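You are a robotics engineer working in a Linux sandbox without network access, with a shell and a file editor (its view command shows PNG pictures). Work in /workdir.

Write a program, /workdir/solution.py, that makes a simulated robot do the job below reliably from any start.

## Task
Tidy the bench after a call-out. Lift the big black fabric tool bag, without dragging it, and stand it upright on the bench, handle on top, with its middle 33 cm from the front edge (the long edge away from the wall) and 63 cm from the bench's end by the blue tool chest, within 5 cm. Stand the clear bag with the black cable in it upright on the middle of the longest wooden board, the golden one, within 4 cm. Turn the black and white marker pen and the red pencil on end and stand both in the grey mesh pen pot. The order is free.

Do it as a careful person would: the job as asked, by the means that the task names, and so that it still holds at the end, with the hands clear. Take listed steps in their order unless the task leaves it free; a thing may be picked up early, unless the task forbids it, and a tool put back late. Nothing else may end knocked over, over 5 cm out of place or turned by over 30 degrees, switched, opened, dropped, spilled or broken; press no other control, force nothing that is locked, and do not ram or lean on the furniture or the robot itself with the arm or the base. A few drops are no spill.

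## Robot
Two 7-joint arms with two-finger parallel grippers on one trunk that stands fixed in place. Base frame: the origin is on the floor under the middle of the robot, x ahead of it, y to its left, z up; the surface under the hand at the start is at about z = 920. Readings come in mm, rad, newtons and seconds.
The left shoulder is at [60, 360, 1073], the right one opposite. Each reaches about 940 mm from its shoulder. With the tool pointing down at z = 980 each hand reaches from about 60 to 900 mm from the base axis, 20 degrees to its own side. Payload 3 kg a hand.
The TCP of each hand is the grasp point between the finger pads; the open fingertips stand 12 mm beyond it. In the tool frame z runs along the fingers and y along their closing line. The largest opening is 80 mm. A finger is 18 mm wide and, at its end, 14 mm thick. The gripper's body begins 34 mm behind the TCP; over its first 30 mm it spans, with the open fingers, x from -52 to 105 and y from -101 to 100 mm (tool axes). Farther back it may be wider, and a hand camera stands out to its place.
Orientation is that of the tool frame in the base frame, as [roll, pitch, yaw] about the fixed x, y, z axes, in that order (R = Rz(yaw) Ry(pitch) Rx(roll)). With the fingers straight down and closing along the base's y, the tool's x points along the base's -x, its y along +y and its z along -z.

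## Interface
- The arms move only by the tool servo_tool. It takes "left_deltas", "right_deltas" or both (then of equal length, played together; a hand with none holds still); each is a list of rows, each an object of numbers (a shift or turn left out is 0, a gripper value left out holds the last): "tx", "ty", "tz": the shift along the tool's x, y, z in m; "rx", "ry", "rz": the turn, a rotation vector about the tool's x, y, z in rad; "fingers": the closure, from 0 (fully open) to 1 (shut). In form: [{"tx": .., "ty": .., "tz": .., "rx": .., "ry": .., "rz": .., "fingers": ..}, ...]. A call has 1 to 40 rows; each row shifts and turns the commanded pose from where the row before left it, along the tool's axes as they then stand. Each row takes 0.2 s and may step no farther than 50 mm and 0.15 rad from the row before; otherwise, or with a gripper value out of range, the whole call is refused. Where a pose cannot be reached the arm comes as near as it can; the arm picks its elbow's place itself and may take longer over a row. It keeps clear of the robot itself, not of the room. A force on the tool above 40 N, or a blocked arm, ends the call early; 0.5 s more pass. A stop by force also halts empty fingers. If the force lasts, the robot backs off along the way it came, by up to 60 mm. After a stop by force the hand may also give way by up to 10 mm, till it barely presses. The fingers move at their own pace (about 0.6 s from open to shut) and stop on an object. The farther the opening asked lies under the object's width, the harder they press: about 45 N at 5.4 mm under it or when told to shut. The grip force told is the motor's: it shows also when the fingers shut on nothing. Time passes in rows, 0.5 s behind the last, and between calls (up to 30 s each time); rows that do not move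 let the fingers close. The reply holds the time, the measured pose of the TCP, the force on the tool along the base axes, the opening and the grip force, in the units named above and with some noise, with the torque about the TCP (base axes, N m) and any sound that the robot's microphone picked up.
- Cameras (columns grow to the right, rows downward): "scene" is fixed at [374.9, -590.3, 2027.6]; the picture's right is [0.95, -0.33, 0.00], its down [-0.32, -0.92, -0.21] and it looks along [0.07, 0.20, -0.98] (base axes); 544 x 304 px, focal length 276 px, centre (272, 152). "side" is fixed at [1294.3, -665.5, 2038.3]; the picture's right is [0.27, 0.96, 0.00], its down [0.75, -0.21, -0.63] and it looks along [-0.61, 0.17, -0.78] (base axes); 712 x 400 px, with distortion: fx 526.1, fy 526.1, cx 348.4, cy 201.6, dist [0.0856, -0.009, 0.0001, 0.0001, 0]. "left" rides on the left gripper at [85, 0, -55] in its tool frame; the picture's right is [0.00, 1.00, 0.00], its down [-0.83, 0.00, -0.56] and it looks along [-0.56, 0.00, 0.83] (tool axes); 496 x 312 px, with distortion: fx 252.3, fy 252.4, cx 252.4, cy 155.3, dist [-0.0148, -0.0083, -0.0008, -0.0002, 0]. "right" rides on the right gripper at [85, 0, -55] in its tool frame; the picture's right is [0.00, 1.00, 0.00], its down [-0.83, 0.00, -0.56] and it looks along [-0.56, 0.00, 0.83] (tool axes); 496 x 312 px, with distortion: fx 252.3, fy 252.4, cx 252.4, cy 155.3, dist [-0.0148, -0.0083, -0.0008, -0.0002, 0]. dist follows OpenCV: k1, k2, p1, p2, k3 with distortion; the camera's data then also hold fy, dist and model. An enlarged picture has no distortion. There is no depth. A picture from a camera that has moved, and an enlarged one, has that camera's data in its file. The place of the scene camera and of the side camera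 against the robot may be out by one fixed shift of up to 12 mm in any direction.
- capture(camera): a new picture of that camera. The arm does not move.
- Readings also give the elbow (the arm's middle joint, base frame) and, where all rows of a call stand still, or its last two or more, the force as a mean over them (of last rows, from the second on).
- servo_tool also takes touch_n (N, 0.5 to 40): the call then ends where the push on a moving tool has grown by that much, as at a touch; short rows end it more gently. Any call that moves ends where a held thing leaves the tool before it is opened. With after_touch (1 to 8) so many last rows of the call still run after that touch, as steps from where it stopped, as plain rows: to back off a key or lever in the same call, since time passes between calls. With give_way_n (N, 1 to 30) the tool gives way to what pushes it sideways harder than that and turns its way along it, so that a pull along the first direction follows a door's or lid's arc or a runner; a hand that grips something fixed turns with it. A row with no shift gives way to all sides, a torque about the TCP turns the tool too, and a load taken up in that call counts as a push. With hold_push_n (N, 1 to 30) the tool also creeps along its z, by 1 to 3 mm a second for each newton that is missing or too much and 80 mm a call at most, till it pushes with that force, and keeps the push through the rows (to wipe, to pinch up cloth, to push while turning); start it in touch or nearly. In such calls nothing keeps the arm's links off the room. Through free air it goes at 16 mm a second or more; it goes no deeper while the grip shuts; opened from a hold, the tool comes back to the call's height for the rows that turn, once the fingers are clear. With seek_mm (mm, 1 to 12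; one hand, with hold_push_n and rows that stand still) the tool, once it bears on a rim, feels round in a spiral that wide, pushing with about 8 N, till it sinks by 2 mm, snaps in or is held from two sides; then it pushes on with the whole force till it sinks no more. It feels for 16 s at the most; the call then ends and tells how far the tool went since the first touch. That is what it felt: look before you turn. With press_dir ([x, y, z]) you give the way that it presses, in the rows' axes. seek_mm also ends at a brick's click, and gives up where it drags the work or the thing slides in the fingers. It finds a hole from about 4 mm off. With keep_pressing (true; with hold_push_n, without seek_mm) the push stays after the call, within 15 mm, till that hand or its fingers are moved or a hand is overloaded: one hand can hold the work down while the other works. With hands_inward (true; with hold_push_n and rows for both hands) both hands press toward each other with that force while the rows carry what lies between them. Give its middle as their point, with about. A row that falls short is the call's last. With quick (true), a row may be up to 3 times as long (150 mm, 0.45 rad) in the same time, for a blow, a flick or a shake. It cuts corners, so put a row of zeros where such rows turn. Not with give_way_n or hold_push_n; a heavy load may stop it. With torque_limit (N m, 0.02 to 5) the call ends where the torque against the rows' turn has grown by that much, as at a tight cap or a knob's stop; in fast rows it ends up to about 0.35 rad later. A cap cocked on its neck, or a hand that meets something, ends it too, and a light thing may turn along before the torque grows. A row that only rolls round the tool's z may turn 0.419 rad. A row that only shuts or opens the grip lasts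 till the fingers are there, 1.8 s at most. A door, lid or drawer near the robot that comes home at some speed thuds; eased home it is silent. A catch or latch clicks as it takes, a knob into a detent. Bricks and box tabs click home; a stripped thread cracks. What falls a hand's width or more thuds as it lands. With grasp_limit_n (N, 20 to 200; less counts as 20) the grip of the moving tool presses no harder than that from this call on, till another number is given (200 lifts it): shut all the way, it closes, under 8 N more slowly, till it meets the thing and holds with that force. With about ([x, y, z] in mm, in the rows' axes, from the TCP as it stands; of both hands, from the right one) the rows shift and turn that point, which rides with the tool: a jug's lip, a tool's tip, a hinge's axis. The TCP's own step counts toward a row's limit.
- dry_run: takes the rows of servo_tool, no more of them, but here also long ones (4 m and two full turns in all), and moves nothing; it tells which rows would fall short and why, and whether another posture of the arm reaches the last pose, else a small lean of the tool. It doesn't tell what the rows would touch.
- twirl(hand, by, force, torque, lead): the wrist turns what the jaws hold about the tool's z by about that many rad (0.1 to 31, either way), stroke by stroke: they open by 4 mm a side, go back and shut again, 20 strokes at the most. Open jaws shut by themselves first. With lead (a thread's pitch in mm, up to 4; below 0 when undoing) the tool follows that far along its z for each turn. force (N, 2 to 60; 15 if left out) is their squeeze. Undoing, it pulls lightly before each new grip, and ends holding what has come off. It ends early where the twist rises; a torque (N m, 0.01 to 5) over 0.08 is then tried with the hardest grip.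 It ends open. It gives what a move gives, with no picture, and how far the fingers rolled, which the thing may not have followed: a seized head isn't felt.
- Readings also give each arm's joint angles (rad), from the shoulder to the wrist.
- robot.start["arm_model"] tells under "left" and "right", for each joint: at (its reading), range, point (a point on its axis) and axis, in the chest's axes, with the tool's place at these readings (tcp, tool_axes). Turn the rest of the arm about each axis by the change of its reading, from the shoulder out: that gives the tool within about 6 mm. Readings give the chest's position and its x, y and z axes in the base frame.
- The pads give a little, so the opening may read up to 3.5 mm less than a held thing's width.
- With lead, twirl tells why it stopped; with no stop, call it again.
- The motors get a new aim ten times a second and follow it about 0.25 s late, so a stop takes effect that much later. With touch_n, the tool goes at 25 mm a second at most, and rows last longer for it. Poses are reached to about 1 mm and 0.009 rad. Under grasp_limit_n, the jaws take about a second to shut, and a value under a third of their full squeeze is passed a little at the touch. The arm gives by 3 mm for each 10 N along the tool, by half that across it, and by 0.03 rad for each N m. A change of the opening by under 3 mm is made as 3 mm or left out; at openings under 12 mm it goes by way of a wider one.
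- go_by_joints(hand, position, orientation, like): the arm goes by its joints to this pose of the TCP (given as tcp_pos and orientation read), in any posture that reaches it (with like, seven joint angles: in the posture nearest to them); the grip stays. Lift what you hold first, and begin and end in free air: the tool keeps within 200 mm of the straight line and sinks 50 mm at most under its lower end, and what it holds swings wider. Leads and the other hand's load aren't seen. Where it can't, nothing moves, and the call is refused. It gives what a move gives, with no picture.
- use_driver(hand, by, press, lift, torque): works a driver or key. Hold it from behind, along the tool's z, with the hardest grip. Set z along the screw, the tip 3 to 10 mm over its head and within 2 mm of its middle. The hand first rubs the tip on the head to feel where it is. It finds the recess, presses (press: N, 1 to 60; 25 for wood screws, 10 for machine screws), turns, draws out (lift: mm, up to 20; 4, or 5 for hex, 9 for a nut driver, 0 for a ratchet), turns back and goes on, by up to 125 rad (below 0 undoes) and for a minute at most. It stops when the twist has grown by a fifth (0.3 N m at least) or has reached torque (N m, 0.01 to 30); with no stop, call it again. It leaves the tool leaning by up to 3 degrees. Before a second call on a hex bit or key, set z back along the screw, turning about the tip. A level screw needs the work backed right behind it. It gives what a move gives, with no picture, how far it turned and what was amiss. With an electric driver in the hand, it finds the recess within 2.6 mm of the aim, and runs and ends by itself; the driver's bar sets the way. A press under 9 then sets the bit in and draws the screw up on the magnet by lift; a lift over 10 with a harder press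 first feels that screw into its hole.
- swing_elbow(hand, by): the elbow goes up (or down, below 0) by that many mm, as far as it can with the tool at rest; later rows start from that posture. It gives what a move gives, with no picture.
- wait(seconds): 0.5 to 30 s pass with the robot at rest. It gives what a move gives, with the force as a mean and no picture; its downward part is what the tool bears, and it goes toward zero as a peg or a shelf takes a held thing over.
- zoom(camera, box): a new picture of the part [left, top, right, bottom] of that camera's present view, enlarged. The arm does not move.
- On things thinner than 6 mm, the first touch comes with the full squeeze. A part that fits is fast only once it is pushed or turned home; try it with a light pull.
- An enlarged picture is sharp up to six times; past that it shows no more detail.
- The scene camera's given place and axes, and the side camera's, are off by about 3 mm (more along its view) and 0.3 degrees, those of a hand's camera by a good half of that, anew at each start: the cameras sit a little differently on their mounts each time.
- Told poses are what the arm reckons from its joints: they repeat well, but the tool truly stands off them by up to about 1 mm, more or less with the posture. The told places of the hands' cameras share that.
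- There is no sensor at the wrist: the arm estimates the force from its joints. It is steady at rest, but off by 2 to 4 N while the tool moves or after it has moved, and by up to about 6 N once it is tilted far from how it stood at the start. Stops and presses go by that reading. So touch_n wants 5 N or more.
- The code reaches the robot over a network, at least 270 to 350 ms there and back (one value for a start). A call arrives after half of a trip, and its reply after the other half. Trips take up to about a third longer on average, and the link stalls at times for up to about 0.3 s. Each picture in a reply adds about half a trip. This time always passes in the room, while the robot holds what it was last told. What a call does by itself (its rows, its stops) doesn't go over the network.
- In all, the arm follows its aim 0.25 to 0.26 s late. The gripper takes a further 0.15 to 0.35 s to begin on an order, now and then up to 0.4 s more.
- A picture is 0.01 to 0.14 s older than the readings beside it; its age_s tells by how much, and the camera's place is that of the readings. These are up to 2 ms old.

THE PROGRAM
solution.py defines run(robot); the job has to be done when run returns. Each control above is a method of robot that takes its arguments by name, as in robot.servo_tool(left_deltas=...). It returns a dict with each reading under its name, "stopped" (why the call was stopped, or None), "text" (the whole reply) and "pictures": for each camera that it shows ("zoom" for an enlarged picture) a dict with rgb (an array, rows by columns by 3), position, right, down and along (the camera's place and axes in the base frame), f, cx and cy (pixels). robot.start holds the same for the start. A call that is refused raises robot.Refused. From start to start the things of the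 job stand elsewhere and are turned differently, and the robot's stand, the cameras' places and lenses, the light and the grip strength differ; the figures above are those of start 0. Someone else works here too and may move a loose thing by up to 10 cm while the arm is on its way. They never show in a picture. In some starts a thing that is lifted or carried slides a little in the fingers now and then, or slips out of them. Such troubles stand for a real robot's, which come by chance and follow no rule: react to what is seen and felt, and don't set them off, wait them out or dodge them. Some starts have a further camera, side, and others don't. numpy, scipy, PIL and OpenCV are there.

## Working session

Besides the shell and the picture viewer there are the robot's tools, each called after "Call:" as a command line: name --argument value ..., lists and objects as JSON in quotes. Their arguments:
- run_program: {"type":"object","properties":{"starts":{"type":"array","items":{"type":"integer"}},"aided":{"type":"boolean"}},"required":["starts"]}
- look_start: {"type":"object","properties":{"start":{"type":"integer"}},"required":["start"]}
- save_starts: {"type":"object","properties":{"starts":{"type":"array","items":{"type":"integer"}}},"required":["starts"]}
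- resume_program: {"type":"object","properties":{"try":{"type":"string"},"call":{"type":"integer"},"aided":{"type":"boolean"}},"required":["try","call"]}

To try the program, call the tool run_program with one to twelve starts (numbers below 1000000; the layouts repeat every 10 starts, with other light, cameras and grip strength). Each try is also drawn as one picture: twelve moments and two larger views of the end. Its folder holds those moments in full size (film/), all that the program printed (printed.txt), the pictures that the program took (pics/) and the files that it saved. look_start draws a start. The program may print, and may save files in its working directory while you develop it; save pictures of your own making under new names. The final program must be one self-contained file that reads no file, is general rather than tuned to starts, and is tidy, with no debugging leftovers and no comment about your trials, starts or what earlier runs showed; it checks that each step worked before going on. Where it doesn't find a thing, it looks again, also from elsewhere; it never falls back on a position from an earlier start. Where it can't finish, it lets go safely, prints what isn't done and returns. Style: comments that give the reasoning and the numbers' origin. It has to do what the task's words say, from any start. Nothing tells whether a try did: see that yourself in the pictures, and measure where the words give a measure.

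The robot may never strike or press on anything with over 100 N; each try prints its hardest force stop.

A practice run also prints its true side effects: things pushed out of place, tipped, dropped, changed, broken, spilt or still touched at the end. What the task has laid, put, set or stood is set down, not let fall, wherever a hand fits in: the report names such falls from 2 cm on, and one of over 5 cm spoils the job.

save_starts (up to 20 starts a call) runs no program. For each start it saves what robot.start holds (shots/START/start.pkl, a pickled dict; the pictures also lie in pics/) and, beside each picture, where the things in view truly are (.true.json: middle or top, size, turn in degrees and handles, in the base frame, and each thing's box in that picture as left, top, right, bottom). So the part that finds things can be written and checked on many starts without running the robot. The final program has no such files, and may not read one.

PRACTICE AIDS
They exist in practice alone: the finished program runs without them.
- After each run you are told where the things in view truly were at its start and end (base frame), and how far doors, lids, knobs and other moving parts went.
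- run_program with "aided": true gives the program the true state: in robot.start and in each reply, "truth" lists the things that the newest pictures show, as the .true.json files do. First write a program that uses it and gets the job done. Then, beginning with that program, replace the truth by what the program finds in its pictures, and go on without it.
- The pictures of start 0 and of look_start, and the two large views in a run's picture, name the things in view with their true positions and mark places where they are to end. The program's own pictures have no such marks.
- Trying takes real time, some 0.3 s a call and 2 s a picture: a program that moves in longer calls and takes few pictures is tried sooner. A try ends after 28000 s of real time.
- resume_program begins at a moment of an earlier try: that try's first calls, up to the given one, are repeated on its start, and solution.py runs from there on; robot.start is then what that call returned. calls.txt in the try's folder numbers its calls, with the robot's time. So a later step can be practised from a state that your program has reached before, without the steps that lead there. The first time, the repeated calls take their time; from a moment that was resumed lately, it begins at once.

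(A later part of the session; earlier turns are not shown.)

```bash
cd /workdir; ls; wc -l src/*.py; cat build.py
```

```text
build.py
dev
ds.py
e1.py
e2.py
e3.py
ed.py
exp.py
final_ctx7.py
fitshape.py
fitshape2.py
geo.py
lg.py
lib0.py
lv.py
mont.py
o1.txt
o2.txt
offline.py
pics
runs
scorestat.py
shots
slips.py
solution.py
src
src_ctx3
src_ctx4
src_ctx5
src_ctx6
src_ctx7
start0
summ.py
t1.py
t10.py
t11.py
t12.py
t13.py
t14.py
t15.py
t16.py
t17.py
t18.py
t19.py
t2.py
t20.py
t21.py
t22.py
t23.py
t24.py
t25.py
t26.py
t27.py
t28.py
t29.py
t3.py
t30.py
t31.py
t32.py
t33.py
t34.py
t35.py
t36.py
t37.py
t38.py
t39.py
t4.py
t40.py
t41.py
t42.py
t43.py
t44.py
t45.py
t46.py
t47.py
t5.py
t6.py
t7.py
t8.py
tile.py
v
   21 src/00_head.py
   29 src/05_measures.py
  108 src/10_geometry.py
   50 src/15_places.py
   78 src/20_arm.py
  276 src/30_motion.py
  108 src/40_pictures.py
  256 src/45_finding.py
  373 src/60_plans.py
   34 src/65_views.py
  152 src/68_eyes.py
  355 src/70_job.py
 1840 total
"""build.py final | spy | truth"""
import sys,glob
mode=sys.argv[1]; parts=[]
for f in sorted(glob.glob('/workdir/src/*.py')):
    if mode=='truth' and f.split('/')[-1][0] in '45': continue
    if mode=='truth' and '70_job' in f: parts.append(open('/workdir/dev/eyes_truth.py').read())
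    if mode=='truth' and '68_' in f: continue
    parts.append(open(f).read())
if mode=='spy': parts.append(open('/workdir/dev/hooks.py').read())
if mode!='final': parts.append(open('/workdir/dev/wrap.py').read())
text='\n\n\n'.join(p.strip('\n') for p in parts)+'\n'
text=text.replace('Rotation\n\n\n# The robot','Rotation\n\n# The robot')
open('/workdir/solution.py','w').write(text); compile(text,'solution.py','exec'); print(len(text.split('\n')),'lines')
```

```bash
cd /workdir; cat src/00_head.py src/05_measures.py src/10_geometry.py src/15_places.py
```

```text
"""Tidies the bench: moves the tool bag, stands the cable bag on the golden board, and puts two pens in the pot.

In this file "bag" is the black tool bag and "pouch" is the clear bag with the cable. Lengths are in mm,
angles in rad and forces in N, all in the robot's base frame.

Finding: the cameras give no depth, but the things' shapes and the bench's height are known. So a thing's
outline is projected into pictures taken from several sides, and moved till it matches their colour steps.
Planning: each step offers many grasps and ways. They are followed with the arm's model among blocks that
stand for the things, and the one with the most room and joint travel is taken.
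Doing: a thing is looked at once more just before it is taken, and each grip is checked by the fingers'
opening. All is carried low and set down by touch. After a step the thing is found anew, and the step is
repeated from whatever state it has left till the pictures show that it is done.
"""
from contextlib import suppress
from copy import copy
from dataclasses import dataclass, replace
from itertools import product

import cv2
import numpy as np
from scipy.spatial.transform import Rotation
# The robot's figures.
HANDS = ("left", "right")
BENCH_Z = 920.0
POLE = np.array([-152.0, 0.0, 0.0])       # the camera pole between the arms, 50 mm thick
CAMERA_IN_TOOL = np.array([85.0, 0.0, -55.0])
CAMERA_SLANT = np.arctan2(0.56, 0.83)     # a hand's camera looks this far off the tool's z, towards -x
FULL_OPENING = 80.0
PAD_REACH, PAD_HALF_WIDTH = 12.0, 9.0     # a pad's far corners, from the TCP

# The task's figures.
BAG_FROM_FRONT, BAG_FROM_END = 330.0, 630.0
BAG_TOLERANCE, POUCH_TOLERANCE = 50.0, 40.0
SIGHT_ERROR = 8.0                         # kept in hand for what the cameras may be out by

# The things' sizes, measured in pictures. A thing's frame lies under its middle, with x along it.
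# A stance is half the length and half the width of what it stands on, and the height of its middle.
BAG_HALF = (135.0, 128.0)
BAG_BODY_HEIGHT, BAG_HEIGHT = 215.0, 245.0
BAG_STANCE = (125.0, 100.0, 122.0)
HANDLE = np.array([0.0, 58.5, 235.0])     # the middle of the handle's bar, which runs along x
HANDLE_THICKNESS = 12.0
BAG_HANG = np.radians(18)                 # the handle is off the middle, so the bag hangs this aslant
BAG_WEIGHT = 25.0
POUCH_HALF, POUCH_HEIGHT = (52.0, 42.0), 200.0
POUCH_STANCE = (52.0, 30.0, 100.0)
POUCH_TOP, POUCH_TAPER = 53.0, 0.57       # it is a wedge: this thick at the top, and this much more for each mm down
BOARD_HALF, BOARD_HEIGHT = (150.0, 70.0), 18.0
POT_RADIUS, POT_HEIGHT, POT_FLOOR = 40.0, 98.0, 5.0
PENS = {"marker": (135.0, 9.0), "pencil": (172.0, 4.0)}     # length, radius
UP = np.array([0.0, 0.0, 1.0])


def unit(v):
    v = np.asarray(v, float)
    return v / np.linalg.norm(v, axis=-1, keepdims=True)


def heading(yaw):
    """The level unit vector that points along yaw."""
    return np.stack([np.cos(yaw), np.sin(yaw), np.zeros_like(yaw, float)], -1)


def bearing(v):
    return float(np.arctan2(v[1], v[0]))


def wrap(angle, period=2 * np.pi):
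    return (angle + period / 2) % period - period / 2


def level(v):
    """The part of v that lies in the bench's plane."""
    return np.asarray(v, float) * [1.0, 1.0, 0.0]


def gap(a, b):
    """The distance of two points as seen from above."""
    return float(np.linalg.norm(level(a) - level(b)))


def pose(position, z, x):
    """The 4 x 4 frame at position with this z axis, and an x axis as near to x as can be."""
    z = unit(z)
    x = unit(x - z * np.dot(z, x))
    frame = np.eye(4)
    frame[:3] = np.column_stack([x, np.cross(z, x), z, position])
    return frame


def upright(position, yaw):
    return pose(position, UP, heading(yaw))


def shifted(frame, by):
    frame = frame.copy()
    frame[..., :3, 3] += by
    return frame


def turned(frame, axis, angle, about):
    """The frame, turned about the line that runs along axis through the point about."""
    move = np.eye(4)
    move[:3, :3] = Rotation.from_rotvec(unit(axis) * angle).as_matrix()
    move[:3, 3] = about - move[:3, :3] @ about
    return move @ frame


def carried(frame, points):
    """Points given in frames (..., 4, 4), in the base frame: (..., number of points, 3)."""
    return np.asarray(points, float) @ np.swapaxes(frame[..., :3, :3], -1, -2) + frame[..., None, :3, 3]


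def turn_between(a, b):
    """The rotation vector, in a's own axes, that takes frames a to frames b."""
    change = np.swapaxes(a[..., :3, :3], -1, -2) @ b[..., :3, :3]
    return Rotation.from_matrix(change.reshape(-1, 3, 3)).as_rotvec().reshape(change.shape[:-1])


def between(a, b, step, turn):
    """Evenly spaced frames from a (left out) to b, at most step mm and turn rad apart."""
    spin, shift = turn_between(a, b), b[..., :3, 3] - a[..., :3, 3]
    count = int(np.ceil(max(np.linalg.norm(shift, axis=-1).max() / step,
                            np.linalg.norm(spin, axis=-1).max() / turn, 1e-6)))
    frames = []
    for share in np.arange(1, count + 1) / count:
        frame = shifted(a, shift * share)
        part = Rotation.from_rotvec(spin.reshape(-1, 3) * share).as_matrix()
        frame[..., :3, :3] = a[..., :3, :3] @ part.reshape(a[..., :3, :3].shape)
        frames.append(frame)
    return frames


@dataclass
class Block:
    """Room that something takes up: a prism that stands on the bench, with rounded corners."""
    middle: np.ndarray
    yaw: float
    half: tuple
    top: float
    rounding: float = 0.0

    def distance(self, points):
        offset = points - self.middle
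        along = np.abs(offset @ heading(self.yaw)) - self.half[0]
        across = np.abs(offset @ heading(self.yaw + np.pi / 2)) - self.half[1]
        aside = (np.hypot(np.maximum(along, 0), np.maximum(across, 0))
                 + np.minimum(np.maximum(along, across), 0) - self.rounding)
        above = points[..., 2] - self.top
        return np.hypot(np.maximum(aside, 0), np.maximum(above, 0)) + np.minimum(np.maximum(aside, above), 0)


def clearance(centres, radii, blocks):
    """The least room between balls (..., number, 3) and the blocks."""
    room = np.full(centres.shape[:-2], np.inf)
    for block in blocks:
        room = np.minimum(room, (block.distance(centres) - radii).min(-1))
    return room
def frames_at(rows, height, stance):
    """The frames of a thing whose base touches this height, for rows of (x, y, yaw, pitch, roll)."""
    frames = np.tile(np.eye(4), (len(rows), 1, 1))
    frames[:, :3, :3] = Rotation.from_euler("ZYX", rows[:, 2:]).as_matrix()
    middles = np.column_stack([rows[:, :2], height + np.abs(frames[:, 2, :3]) @ stance])
    frames[:, :3, 3] = middles - stance[2] * frames[:, :3, 2]
    return frames


@dataclass
class Place:
    """Where a thing is: the point under its middle, and the way that its x axis points."""
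    foot: np.ndarray
    yaw: float = 0.0
    tilt: tuple = (0.0, 0.0)        # the pitch and roll of a thing that leans, half on something else
    stance: tuple = (0.0, 0.0, 0.0)
    score: float = 1.0

    @property
    def row(self):
        return np.array([*self.foot[:2], self.yaw, *self.tilt])

    @property
    def frame(self):
        return frames_at(self.row[None], self.foot[2], self.stance)[0]

    @property
    def surroundings(self):
        """Where the thing may be after someone has moved it."""
        return Block(self.foot, 0.0, (130, 130), BENCH_Z + BAG_HEIGHT)


@dataclass
class Bench:
    corner: np.ndarray      # where the front edge meets the end by the tool chest
    inward: np.ndarray      # from the front edge towards the wall
    along: np.ndarray       # from that end along the bench

    def point(self, from_front, from_end):
        return self.corner + from_front * self.inward + from_end * self.along

    def depth(self, points):
        return (points - self.corner) @ self.inward

    @property
    def work_area(self):
        """The bench's free wing, up to the clutter along the wall."""
        return Block(self.point(380, 750), bearing(self.inward), (390, 750), BENCH_Z + BAG_HEIGHT)
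```

```bash
cd /workdir; cp -r src src_ctx8; cat src/20_arm.py src/30_motion.py
```

```text
def hand_balls(opening):
    """Balls (x, y, z, radius; tool frame) that cover the hand, as measured in its pictures."""
    balls = [(0, y, z, 22) for y in range(-81, 82, 27) for z in (-54, -78, -100)]   # palm
    balls += [(-36, 0, -62, 27), (93, 0, -66, 23), (55, 0, -85, 14)]               # box, camera, stalk
    balls += [(0, y, -128, 28) for y in (-65, 65)] + [(0, 0, z, 48) for z in (-140, -190, -245)]
    balls += [(0, side * (opening / 2 + 15), -22, 13) for side in (-1, 1)]          # fingers
    balls += [(0, side * (opening / 2 + 7), 2, 11) for side in (-1, 1)]
    return np.array(balls, float)


class Arm:
    """One arm's kinematics from robot.start["arm_model"]; every method takes many postures at once."""

    LINK_RADII = np.array([70, 70, 68, 68, 68, 65, 62, 55, 55], float)
    LEAST_BEND = 0.62      # the arm is stretched straight at an elbow reading of 0.47 rad

    def __init__(self, model, chest):
        self.at = np.array(model["at"])
        self.low, self.high = np.array(model["range"]).T
        self.low[3] = self.LEAST_BEND - 0.05
        self.points = carried(chest, model["point"])
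        self.axes = unit(model["axis"]) @ chest[:3, :3].T
        x, _, z = np.array(model["tool_axes"]) @ chest[:3, :3].T
        self.tool = pose(carried(chest, [model["tcp"]])[0], z, x)
        self.shoulder = self.points[0]
        self.column = Block(level(self.shoulder), 0.0, (0, 0), self.shoulder[2] + 40, 85)
        self.skews = np.cross(np.eye(3), self.axes[:, None, :])
        # Seeds for the inverse: the start posture with the shoulder, upper arm and wrist turned about.
        random = np.random.default_rng(0)
        self.seeds = self.at + random.uniform(-1, 1, (8, 7)) * [1.0, 0.3, 1.3, 0.3, 1.3, 0.5, 0.0]
        self.seeds[:, 6] = (self.low[6] + self.high[6]) / 2 + np.resize([-1.7, 1.7], 8)

    def forward(self, q):
        """The joints' points and axes, and the tool's frame."""
        spin, shift = np.tile(np.eye(3), (len(q), 1, 1)), np.zeros((len(q), 3))
        points, axes = np.empty((2, len(q), 7, 3))
        for joint, skew in enumerate(self.skews):
            points[:, joint] = spin @ self.points[joint] + shift
            axes[:, joint] = spin @ self.axes[joint]
            angle = (q[:, joint] - self.at[joint])[:, None, None]
            spin = spin @ (np.eye(3) + np.sin(angle) * skew + (1 - np.cos(angle)) * (skew @ skew))
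            shift = points[:, joint] - spin @ self.points[joint]
        tool = np.tile(np.eye(4), (len(q), 1, 1))
        tool[:, :3] = spin @ self.tool[:3]
        tool[:, :3, 3] += shift
        return points, axes, tool

    def solve(self, q, goals, rounds, centring=0.0):
        """Damped least squares from q towards the goal frames: the postures, and which got there."""
        scale = 300.0       # mm of shift that weigh as much as one rad of turn
        for done in range(rounds + 1):
            points, axes, tool = self.forward(q)
            spin = (tool[:, :3, :3] @ turn_between(tool, goals)[..., None])[..., 0]
            error = np.hstack([(goals - tool)[:, :3, 3] / scale, spin])
            if done == rounds:
                return q, np.linalg.norm(error, axis=1) < 0.006
            jacobian = np.concatenate([np.cross(axes, tool[:, None, :3, 3] - points) / scale, axes], 2)
            off_centre = (2 * q - self.low - self.high) / (self.high - self.low)
            drift = -centring * off_centre ** 3 * (done < rounds - 4)
            missing = error - np.einsum("nji,nj->ni", jacobian, drift)
            square = np.swapaxes(jacobian, 1, 2) @ jacobian + 1e-3 * np.eye(6)
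            step = drift + (jacobian @ np.linalg.solve(square, missing[..., None]))[..., 0]
            step /= np.maximum(np.abs(step).max(1, keepdims=True) / 0.5, 1)
            q = np.clip(q + step, self.low, self.high)

    def slack(self, q):
        """How far the joint that is nearest to its stop can still turn."""
        return np.minimum(q - self.low, self.high - q).min(-1)

    def links(self, q):
        """The centres of balls (LINK_RADII) that cover the arm from shoulder to wrist, and the tool's frame."""
        points, axes, tool = self.forward(q)
        shoulder, upper, elbow, wrist = (points[:, joint] for joint in (1, 2, 3, 4))
        forearm = wrist - elbow
        centres = [shoulder, (shoulder + upper) / 2, elbow + 40 * axes[:, 3], elbow - 40 * axes[:, 3],
                   elbow + forearm * 0.35, elbow + forearm * 0.7, wrist,
                   wrist + 65 * axes[:, 5], wrist - 65 * axes[:, 5]]
        return np.stack(centres, 1), tool
class Trouble(Exception):
    """A step did not go as planned; the message says what was seen or felt."""


class NoWay(Trouble):
    """A step cannot be begun as things are, so it is no use trying it again at once."""


class Caught(Exception):
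    """A hand cannot get free, so the arms must not move on."""


@dataclass
class Plan:
    hand: str
    frames: np.ndarray      # the tool's key frames, in their order
    first: np.ndarray       # the postures at the first and the last of them
    last: np.ndarray
    merit: float            # 1 with ample room and joint travel, less for all that is tight or costly
    detail: object = None

    def likeness(self, other):
        """1 if both plans take the same hand to the same place, 2 if in the same posture, too; else 0."""
        same = (self.hand == other.hand and self.frames.shape == other.frames.shape
                and np.allclose(self.frames[:2, :3], other.frames[:2, :3], atol=[0.15, 0.15, 0.15, 15], rtol=0))
        return same * (2 if np.abs(self.first - other.first).max() < 0.5 else 1)


def other_hand(hand):
    return HANDS[1 - HANDS.index(hand)]


class Body:
    """Plans and makes the arms' moves. One arm works at a time, while the other is parked."""

    CRUISE = BENCH_Z + 260      # an empty hand travels above the tallest thing, wherever that may have been put

    def __init__(self, robot, layout):
        self.robot, self.layout = robot, layout
        self.readings = robot.start
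        x, _, z = np.array(robot.start["chest axes"])
        chest = pose(robot.start["chest position"], z, x)
        self.arms = {hand: Arm(robot.start["arm_model"][hand], chest) for hand in HANDS}
        self.load = {hand: np.empty((0, 4)) for hand in HANDS}     # balls round what a hand holds
        self.parking = {hand: self.posture(hand) for hand in HANDS}
        self.parked = set()
        self.holding = None     # the hand that holds something
        self.tried = []         # plans that were begun or refused; their likes count for less from then on

    def frame(self, hand):
        frame = np.eye(4)
        frame[:3, :3] = Rotation.from_euler("xyz", self.readings[f"{hand}_orientation"]).as_matrix()
        frame[:3, 3] = self.readings[f"{hand}_tcp_pos"]
        return frame

    def is_at(self, hand, frame):
        here = self.frame(hand)
        return np.linalg.norm((here - frame)[:3, 3]) < 12 and np.linalg.norm(turn_between(here, frame)) < 0.1

    def posture(self, hand):
        return np.array(self.readings[f"{hand}_joint angles"], float)

    def opening(self, hand):
        return self.readings[f"{hand}_width"]

    def force(self, hand):
        return np.array(self.readings[f"{hand}_force"], float)

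    # ---- planning

    def room(self, hand, q, blocks, balls, other_posture):
        """The least room (mm) that the arm and these balls on its tool have at the postures q."""
        arm = self.arms[hand]
        links, tool = arm.links(q)
        on_tool = carried(tool, balls[:, :3])
        centres = np.concatenate([links[:, 2:], on_tool], 1)
        radii = np.concatenate([Arm.LINK_RADII[2:], balls[:, 3]])
        # The links keep a hand's width above the bench, for the low clutter that is not modelled.
        room = np.minimum(clearance(centres, radii, blocks),
                          (links[:, 2:, 2] - Arm.LINK_RADII[2:]).min(1) - BENCH_Z - 60)
        trunk = [each.column for each in self.arms.values()] + [Block(POLE, 0.0, (0, 0), 3000, 30)]
        room = np.minimum(room, clearance(centres, radii, trunk))
        own = np.linalg.norm(on_tool[:, :, None] - links[:, None, :4], axis=-1)
        room = np.minimum(room, (own - balls[:, 3, None] - Arm.LINK_RADII[:4]).min((1, 2)))
        other_links, other_tool = self.arms[other_hand(hand)].links(other_posture[None])
        # Two big balls are enough for the idle hand.
        idle = np.vstack([other_links[0], carried(other_tool[0], [(0, 0, -60), (0, 0, -200)])])
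        idle_radii = np.append(Arm.LINK_RADII, [125, 80])
        apart = np.linalg.norm(centres[:, :, None] - idle, axis=-1) - radii[:, None] - idle_radii
        return np.minimum(room, apart.min((1, 2)) - 20)

    def plans(self, hand, options, blocks, opening, good=0.75):
        """Plans, best first, for options of (cost, key frames, detail).

        Each option is tried from several postures and followed the way the servo would, with the least
        joint motion. Cheap options come first, and the search ends once a plan has the merit good.
        """
        if not options:
            return []
        arm, balls = self.arms[hand], hand_balls(opening)
        keys = np.array([option[1] for option in options], float)
        centres = carried(keys, balls[:, :3])
        # The robot may hold a hand as far as 70 mm off the other arm's shoulder.
        crowding = 1 - clearance(centres, balls[:, 3], [self.arms[other_hand(hand)].column]).min(1) / 70
        costs = np.array([option[0] for option in options]) + 0.5 * np.maximum(crowding, 0)
        # An arm reaches about 940 mm.
        usable = np.flatnonzero((np.linalg.norm(keys[..., :3, 3] - arm.shoulder, axis=-1).max(1) < 945)
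                                & (clearance(centres, balls[:, 3], blocks).min(1) > 3))
        usable = usable[np.argsort(costs[usable], kind="stable")]
        seeds = np.vstack([self.posture(hand), arm.seeds])
        found = []
        for begin in range(0, len(usable), 48):
            index = np.repeat(usable[begin:begin + 48], len(seeds))
            if found and found[0].merit > min(good, 0.9 - costs[index[0]]):
                break
            q, alive = arm.solve(np.resize(seeds, (len(index), 7)), keys[index, 0], 30, centring=0.2)
            path = [keys[usable[begin:begin + 48], 0]]
            for key in np.swapaxes(keys[usable[begin:begin + 48], 1:], 0, 1):
                path += between(path[-1], key, 45, 0.25)
            first, ease, which = q.copy(), np.ones(len(q)), np.arange(len(q))
            for frames in path:
                which, q = which[alive], q[alive]
                if not len(which):
                    break
                before = q
                q, alive = arm.solve(q, frames[which // len(seeds)], 3)
                room, slack = self.room(hand, q, blocks, balls, self.parking[other_hand(hand)]), arm.slack(q)
                alive &= (room > 3) & (slack > 0.04) & (np.abs(q - before).max(1) < 0.6)
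                # 25 mm of room and 0.3 rad of joint travel count as ample: the model is true to 6 mm.
                ease[which] = np.minimum(ease[which], np.minimum(room / 25, slack / 0.3))
            for at, last in zip(which[alive[:len(which)]], q[alive[:len(which)]]):
                merit = ease[at] - costs[index[at]] - 0.015 * np.linalg.norm(first[at] - self.posture(hand))
                found.append(Plan(hand, keys[index[at]], first[at], last, merit, options[index[at]][2]))
                found[-1].merit -= 0.25 * sum(map(found[-1].likeness, self.tried))
            found.sort(key=lambda plan: -plan.merit)
        return found

    def route(self, hand, goal, blocks, cruise):
        """Postures that lead to the goal by straight lines in joint space, or None."""
        arm, start, other = self.arms[hand], self.posture(hand), self.posture(other_hand(hand))
        balls = np.vstack([hand_balls(FULL_OPENING), self.load[hand]])
        ends = self.room(hand, np.array([start, goal]), blocks, balls, other) - 2

        def clear(stops):
            q = np.vstack([np.linspace(a, b, int(np.abs(b - a).max() / 0.05) + 2) for a, b in zip(stops, stops[1:])])
            # Away from its ends a way keeps 45 mm of room; near them it needs only the room that they have.
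            needed = np.minimum(ends[0] + 40 * np.abs(q - start).max(1) ** 2,
                                ends[1] + 40 * np.abs(q - goal).max(1) ** 2)
            # From a low end it climbs to the cruising height at 45 degrees or more.
            tools = arm.forward(q)[2]
            lowest = (carried(tools, balls[:, :3])[..., 2] - balls[:, 3]).min(1)
            slopes = [lowest[end] - 20 + np.linalg.norm((tools - tools[end])[:, :2, 3], axis=1) for end in (0, -1)]
            return (np.all(lowest >= np.minimum(np.minimum(*slopes), cruise))
                    and np.all(self.room(hand, q, blocks, balls, other) >= np.minimum(needed, 45)))

        if clear([start, goal]):
            return [goal]
        for rise in (80, 160, 260):
            raised = shifted(arm.forward(np.array([start, goal]))[2], rise * UP)
            high = arm.solve(np.array([start, goal]), raised, 12)[0]
            for stops in ([high[0], goal], [high[1], goal], [high[0], high[1], goal]):
                if clear([start] + stops):
                    return stops
        random = np.random.default_rng(0)
        vias = np.clip((start + goal) / 2 + random.normal(0, 0.6, (300, 7)), arm.low + 0.1, arm.high - 0.1)
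        vias = vias[self.room(hand, vias, blocks, balls, other) > 80]
        for via in sorted(vias, key=lambda q: np.linalg.norm(q - start) + np.linalg.norm(q - goal))[:60]:
            for stops in ([via, goal], [high[0], via, high[1], goal]):
                if clear([start] + stops):
                    return stops
        return None

    # ---- moving

    def call(self, control, **arguments):
        """Runs a control that moves, keeps its readings and returns why it stopped early, if it did."""
        try:
            self.readings = getattr(self.robot, control)(**arguments)
        except self.robot.Refused as refusal:
            return f"refused: {refusal}"
        stopped = self.readings["stopped"]
        if self.holding and ("left the tool" in (stopped or "") or self.opening(self.holding) < 2):
            self.holding = None
            raise Trouble("it has slipped out of the fingers")
        return stopped

    def travel(self, hand, goal):
        """Goes to a posture through free air, high up if it can; returns whether it got there."""
        # What a hand holds is carried low, so that it has not far to fall.
        for cruise in (BENCH_Z,) if len(self.load[hand]) else (self.CRUISE, BENCH_Z):
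            stops = self.route(hand, goal, self.layout.blocks(floor=30 if len(self.load[hand]) else 100), cruise)
            if stops is not None:
                break
        else:
            return False
        self.parked.discard(hand)
        for stop in stops:
            # Short legs keep the robot's own way close to the line that was checked.
            legs = int(np.abs(stop - self.posture(hand)).max() / 1.0) + 1
            if not all(self.leg(hand, q) for q in np.linspace(self.posture(hand), stop, legs + 1)[1:]):
                return False
        return True

    def leg(self, hand, q, halvings=2):
        """A move by the joints; where the robot refuses it, in halves, and at last by the servo."""
        frame = self.arms[hand].forward(q[None])[2][0]
        stopped = self.call("go_by_joints", hand=hand, position=frame[:3, 3].tolist(), like=q.tolist(),
                            orientation=Rotation.from_matrix(frame[:3, :3]).as_euler("xyz").tolist())
        if stopped and not stopped.startswith("refused"):
            raise Trouble(stopped)
        if stopped and halvings:
            return self.leg(hand, (self.posture(hand) + q) / 2, halvings - 1) and self.leg(hand, q, halvings - 1)
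        return not stopped or (not self.feel(hand, [frame]) and self.is_at(hand, frame))

    def park(self, hand):
        if hand not in self.parked and not self.travel(hand, self.parking[hand]):
            raise Trouble(f"the {hand} arm has no clear way back")
        self.parked.add(hand)

    def begin(self, planner):
        """Goes to the start of the planner's best plan that the robot can follow; returns that plan, or None."""
        for _ in range(10):
            plan = max(planner(), key=lambda plan: plan.merit, default=None)
            if plan is None:
                break
            self.park(other_hand(plan.hand))
            if self.travel(plan.hand, plan.first) and self.reaches(plan.hand, plan.frames):
                return plan
            self.tried.append(plan)
        return None

    def reaches(self, hand, frames):
        """Asks the robot whether it can take the tool through these frames."""
        if len(frames) == 1:
            return True
        rows = self.rows(hand, frames, 120, 0.5)[:40]
        return "fall short" not in self.robot.dry_run(**{f"{hand}_deltas": rows})["text"]

    def rows(self, hand, frames, step, turn):
        """The servo's rows for straight lines through the frames, at most step mm and turn rad each."""
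        path = [self.frame(hand)]
        for frame in frames:
            path += between(path[-1], frame, step, turn)
        rows = []
        for a, b in zip(path, path[1:]):
            change = np.append(a[:3, :3].T @ (b - a)[:3, 3] / 1000, turn_between(a, b))
            rows.append(dict(zip(("tx", "ty", "tz", "rx", "ry", "rz"), change.tolist())))
        return rows

    def feel(self, hand, frames, step=25.0, turn=0.1, **options):
        """Moves through the frames by step mm in each 0.2 s; returns why it stopped early, if it did."""
        rows = self.rows(hand, frames, step, turn)
        for begin in range(0, len(rows), 40):       # a call takes 40 rows
            stopped = self.call("servo_tool", **{f"{hand}_deltas": rows[begin:begin + 40]}, **options)
            if stopped:
                return stopped
        return None

    def glide(self, hand, frames, step=25.0, turn=0.1, **options):
        """Like feel, for a move that has to get to its end."""
        stopped = self.feel(hand, frames, step, turn, **options)
        if stopped:
            raise Trouble(stopped)
        if not self.is_at(hand, frames[-1]):
            raise Trouble(f"the {hand} arm has fallen short")

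    def grip(self, hand, opening, **options):
        """Drives the fingers to this opening, or on to what is between them; returns the opening then."""
        closure = float(np.clip(1 - opening / FULL_OPENING, 0, 1))
        self.call("servo_tool", **{f"{hand}_deltas": [{"fingers": closure}]}, **options)
        return self.opening(hand)

    def weigh(self, hand):
        """The weight that the hand bears (N), read at rest."""
        self.call("wait", seconds=0.6)
        return -self.force(hand)[2]
```

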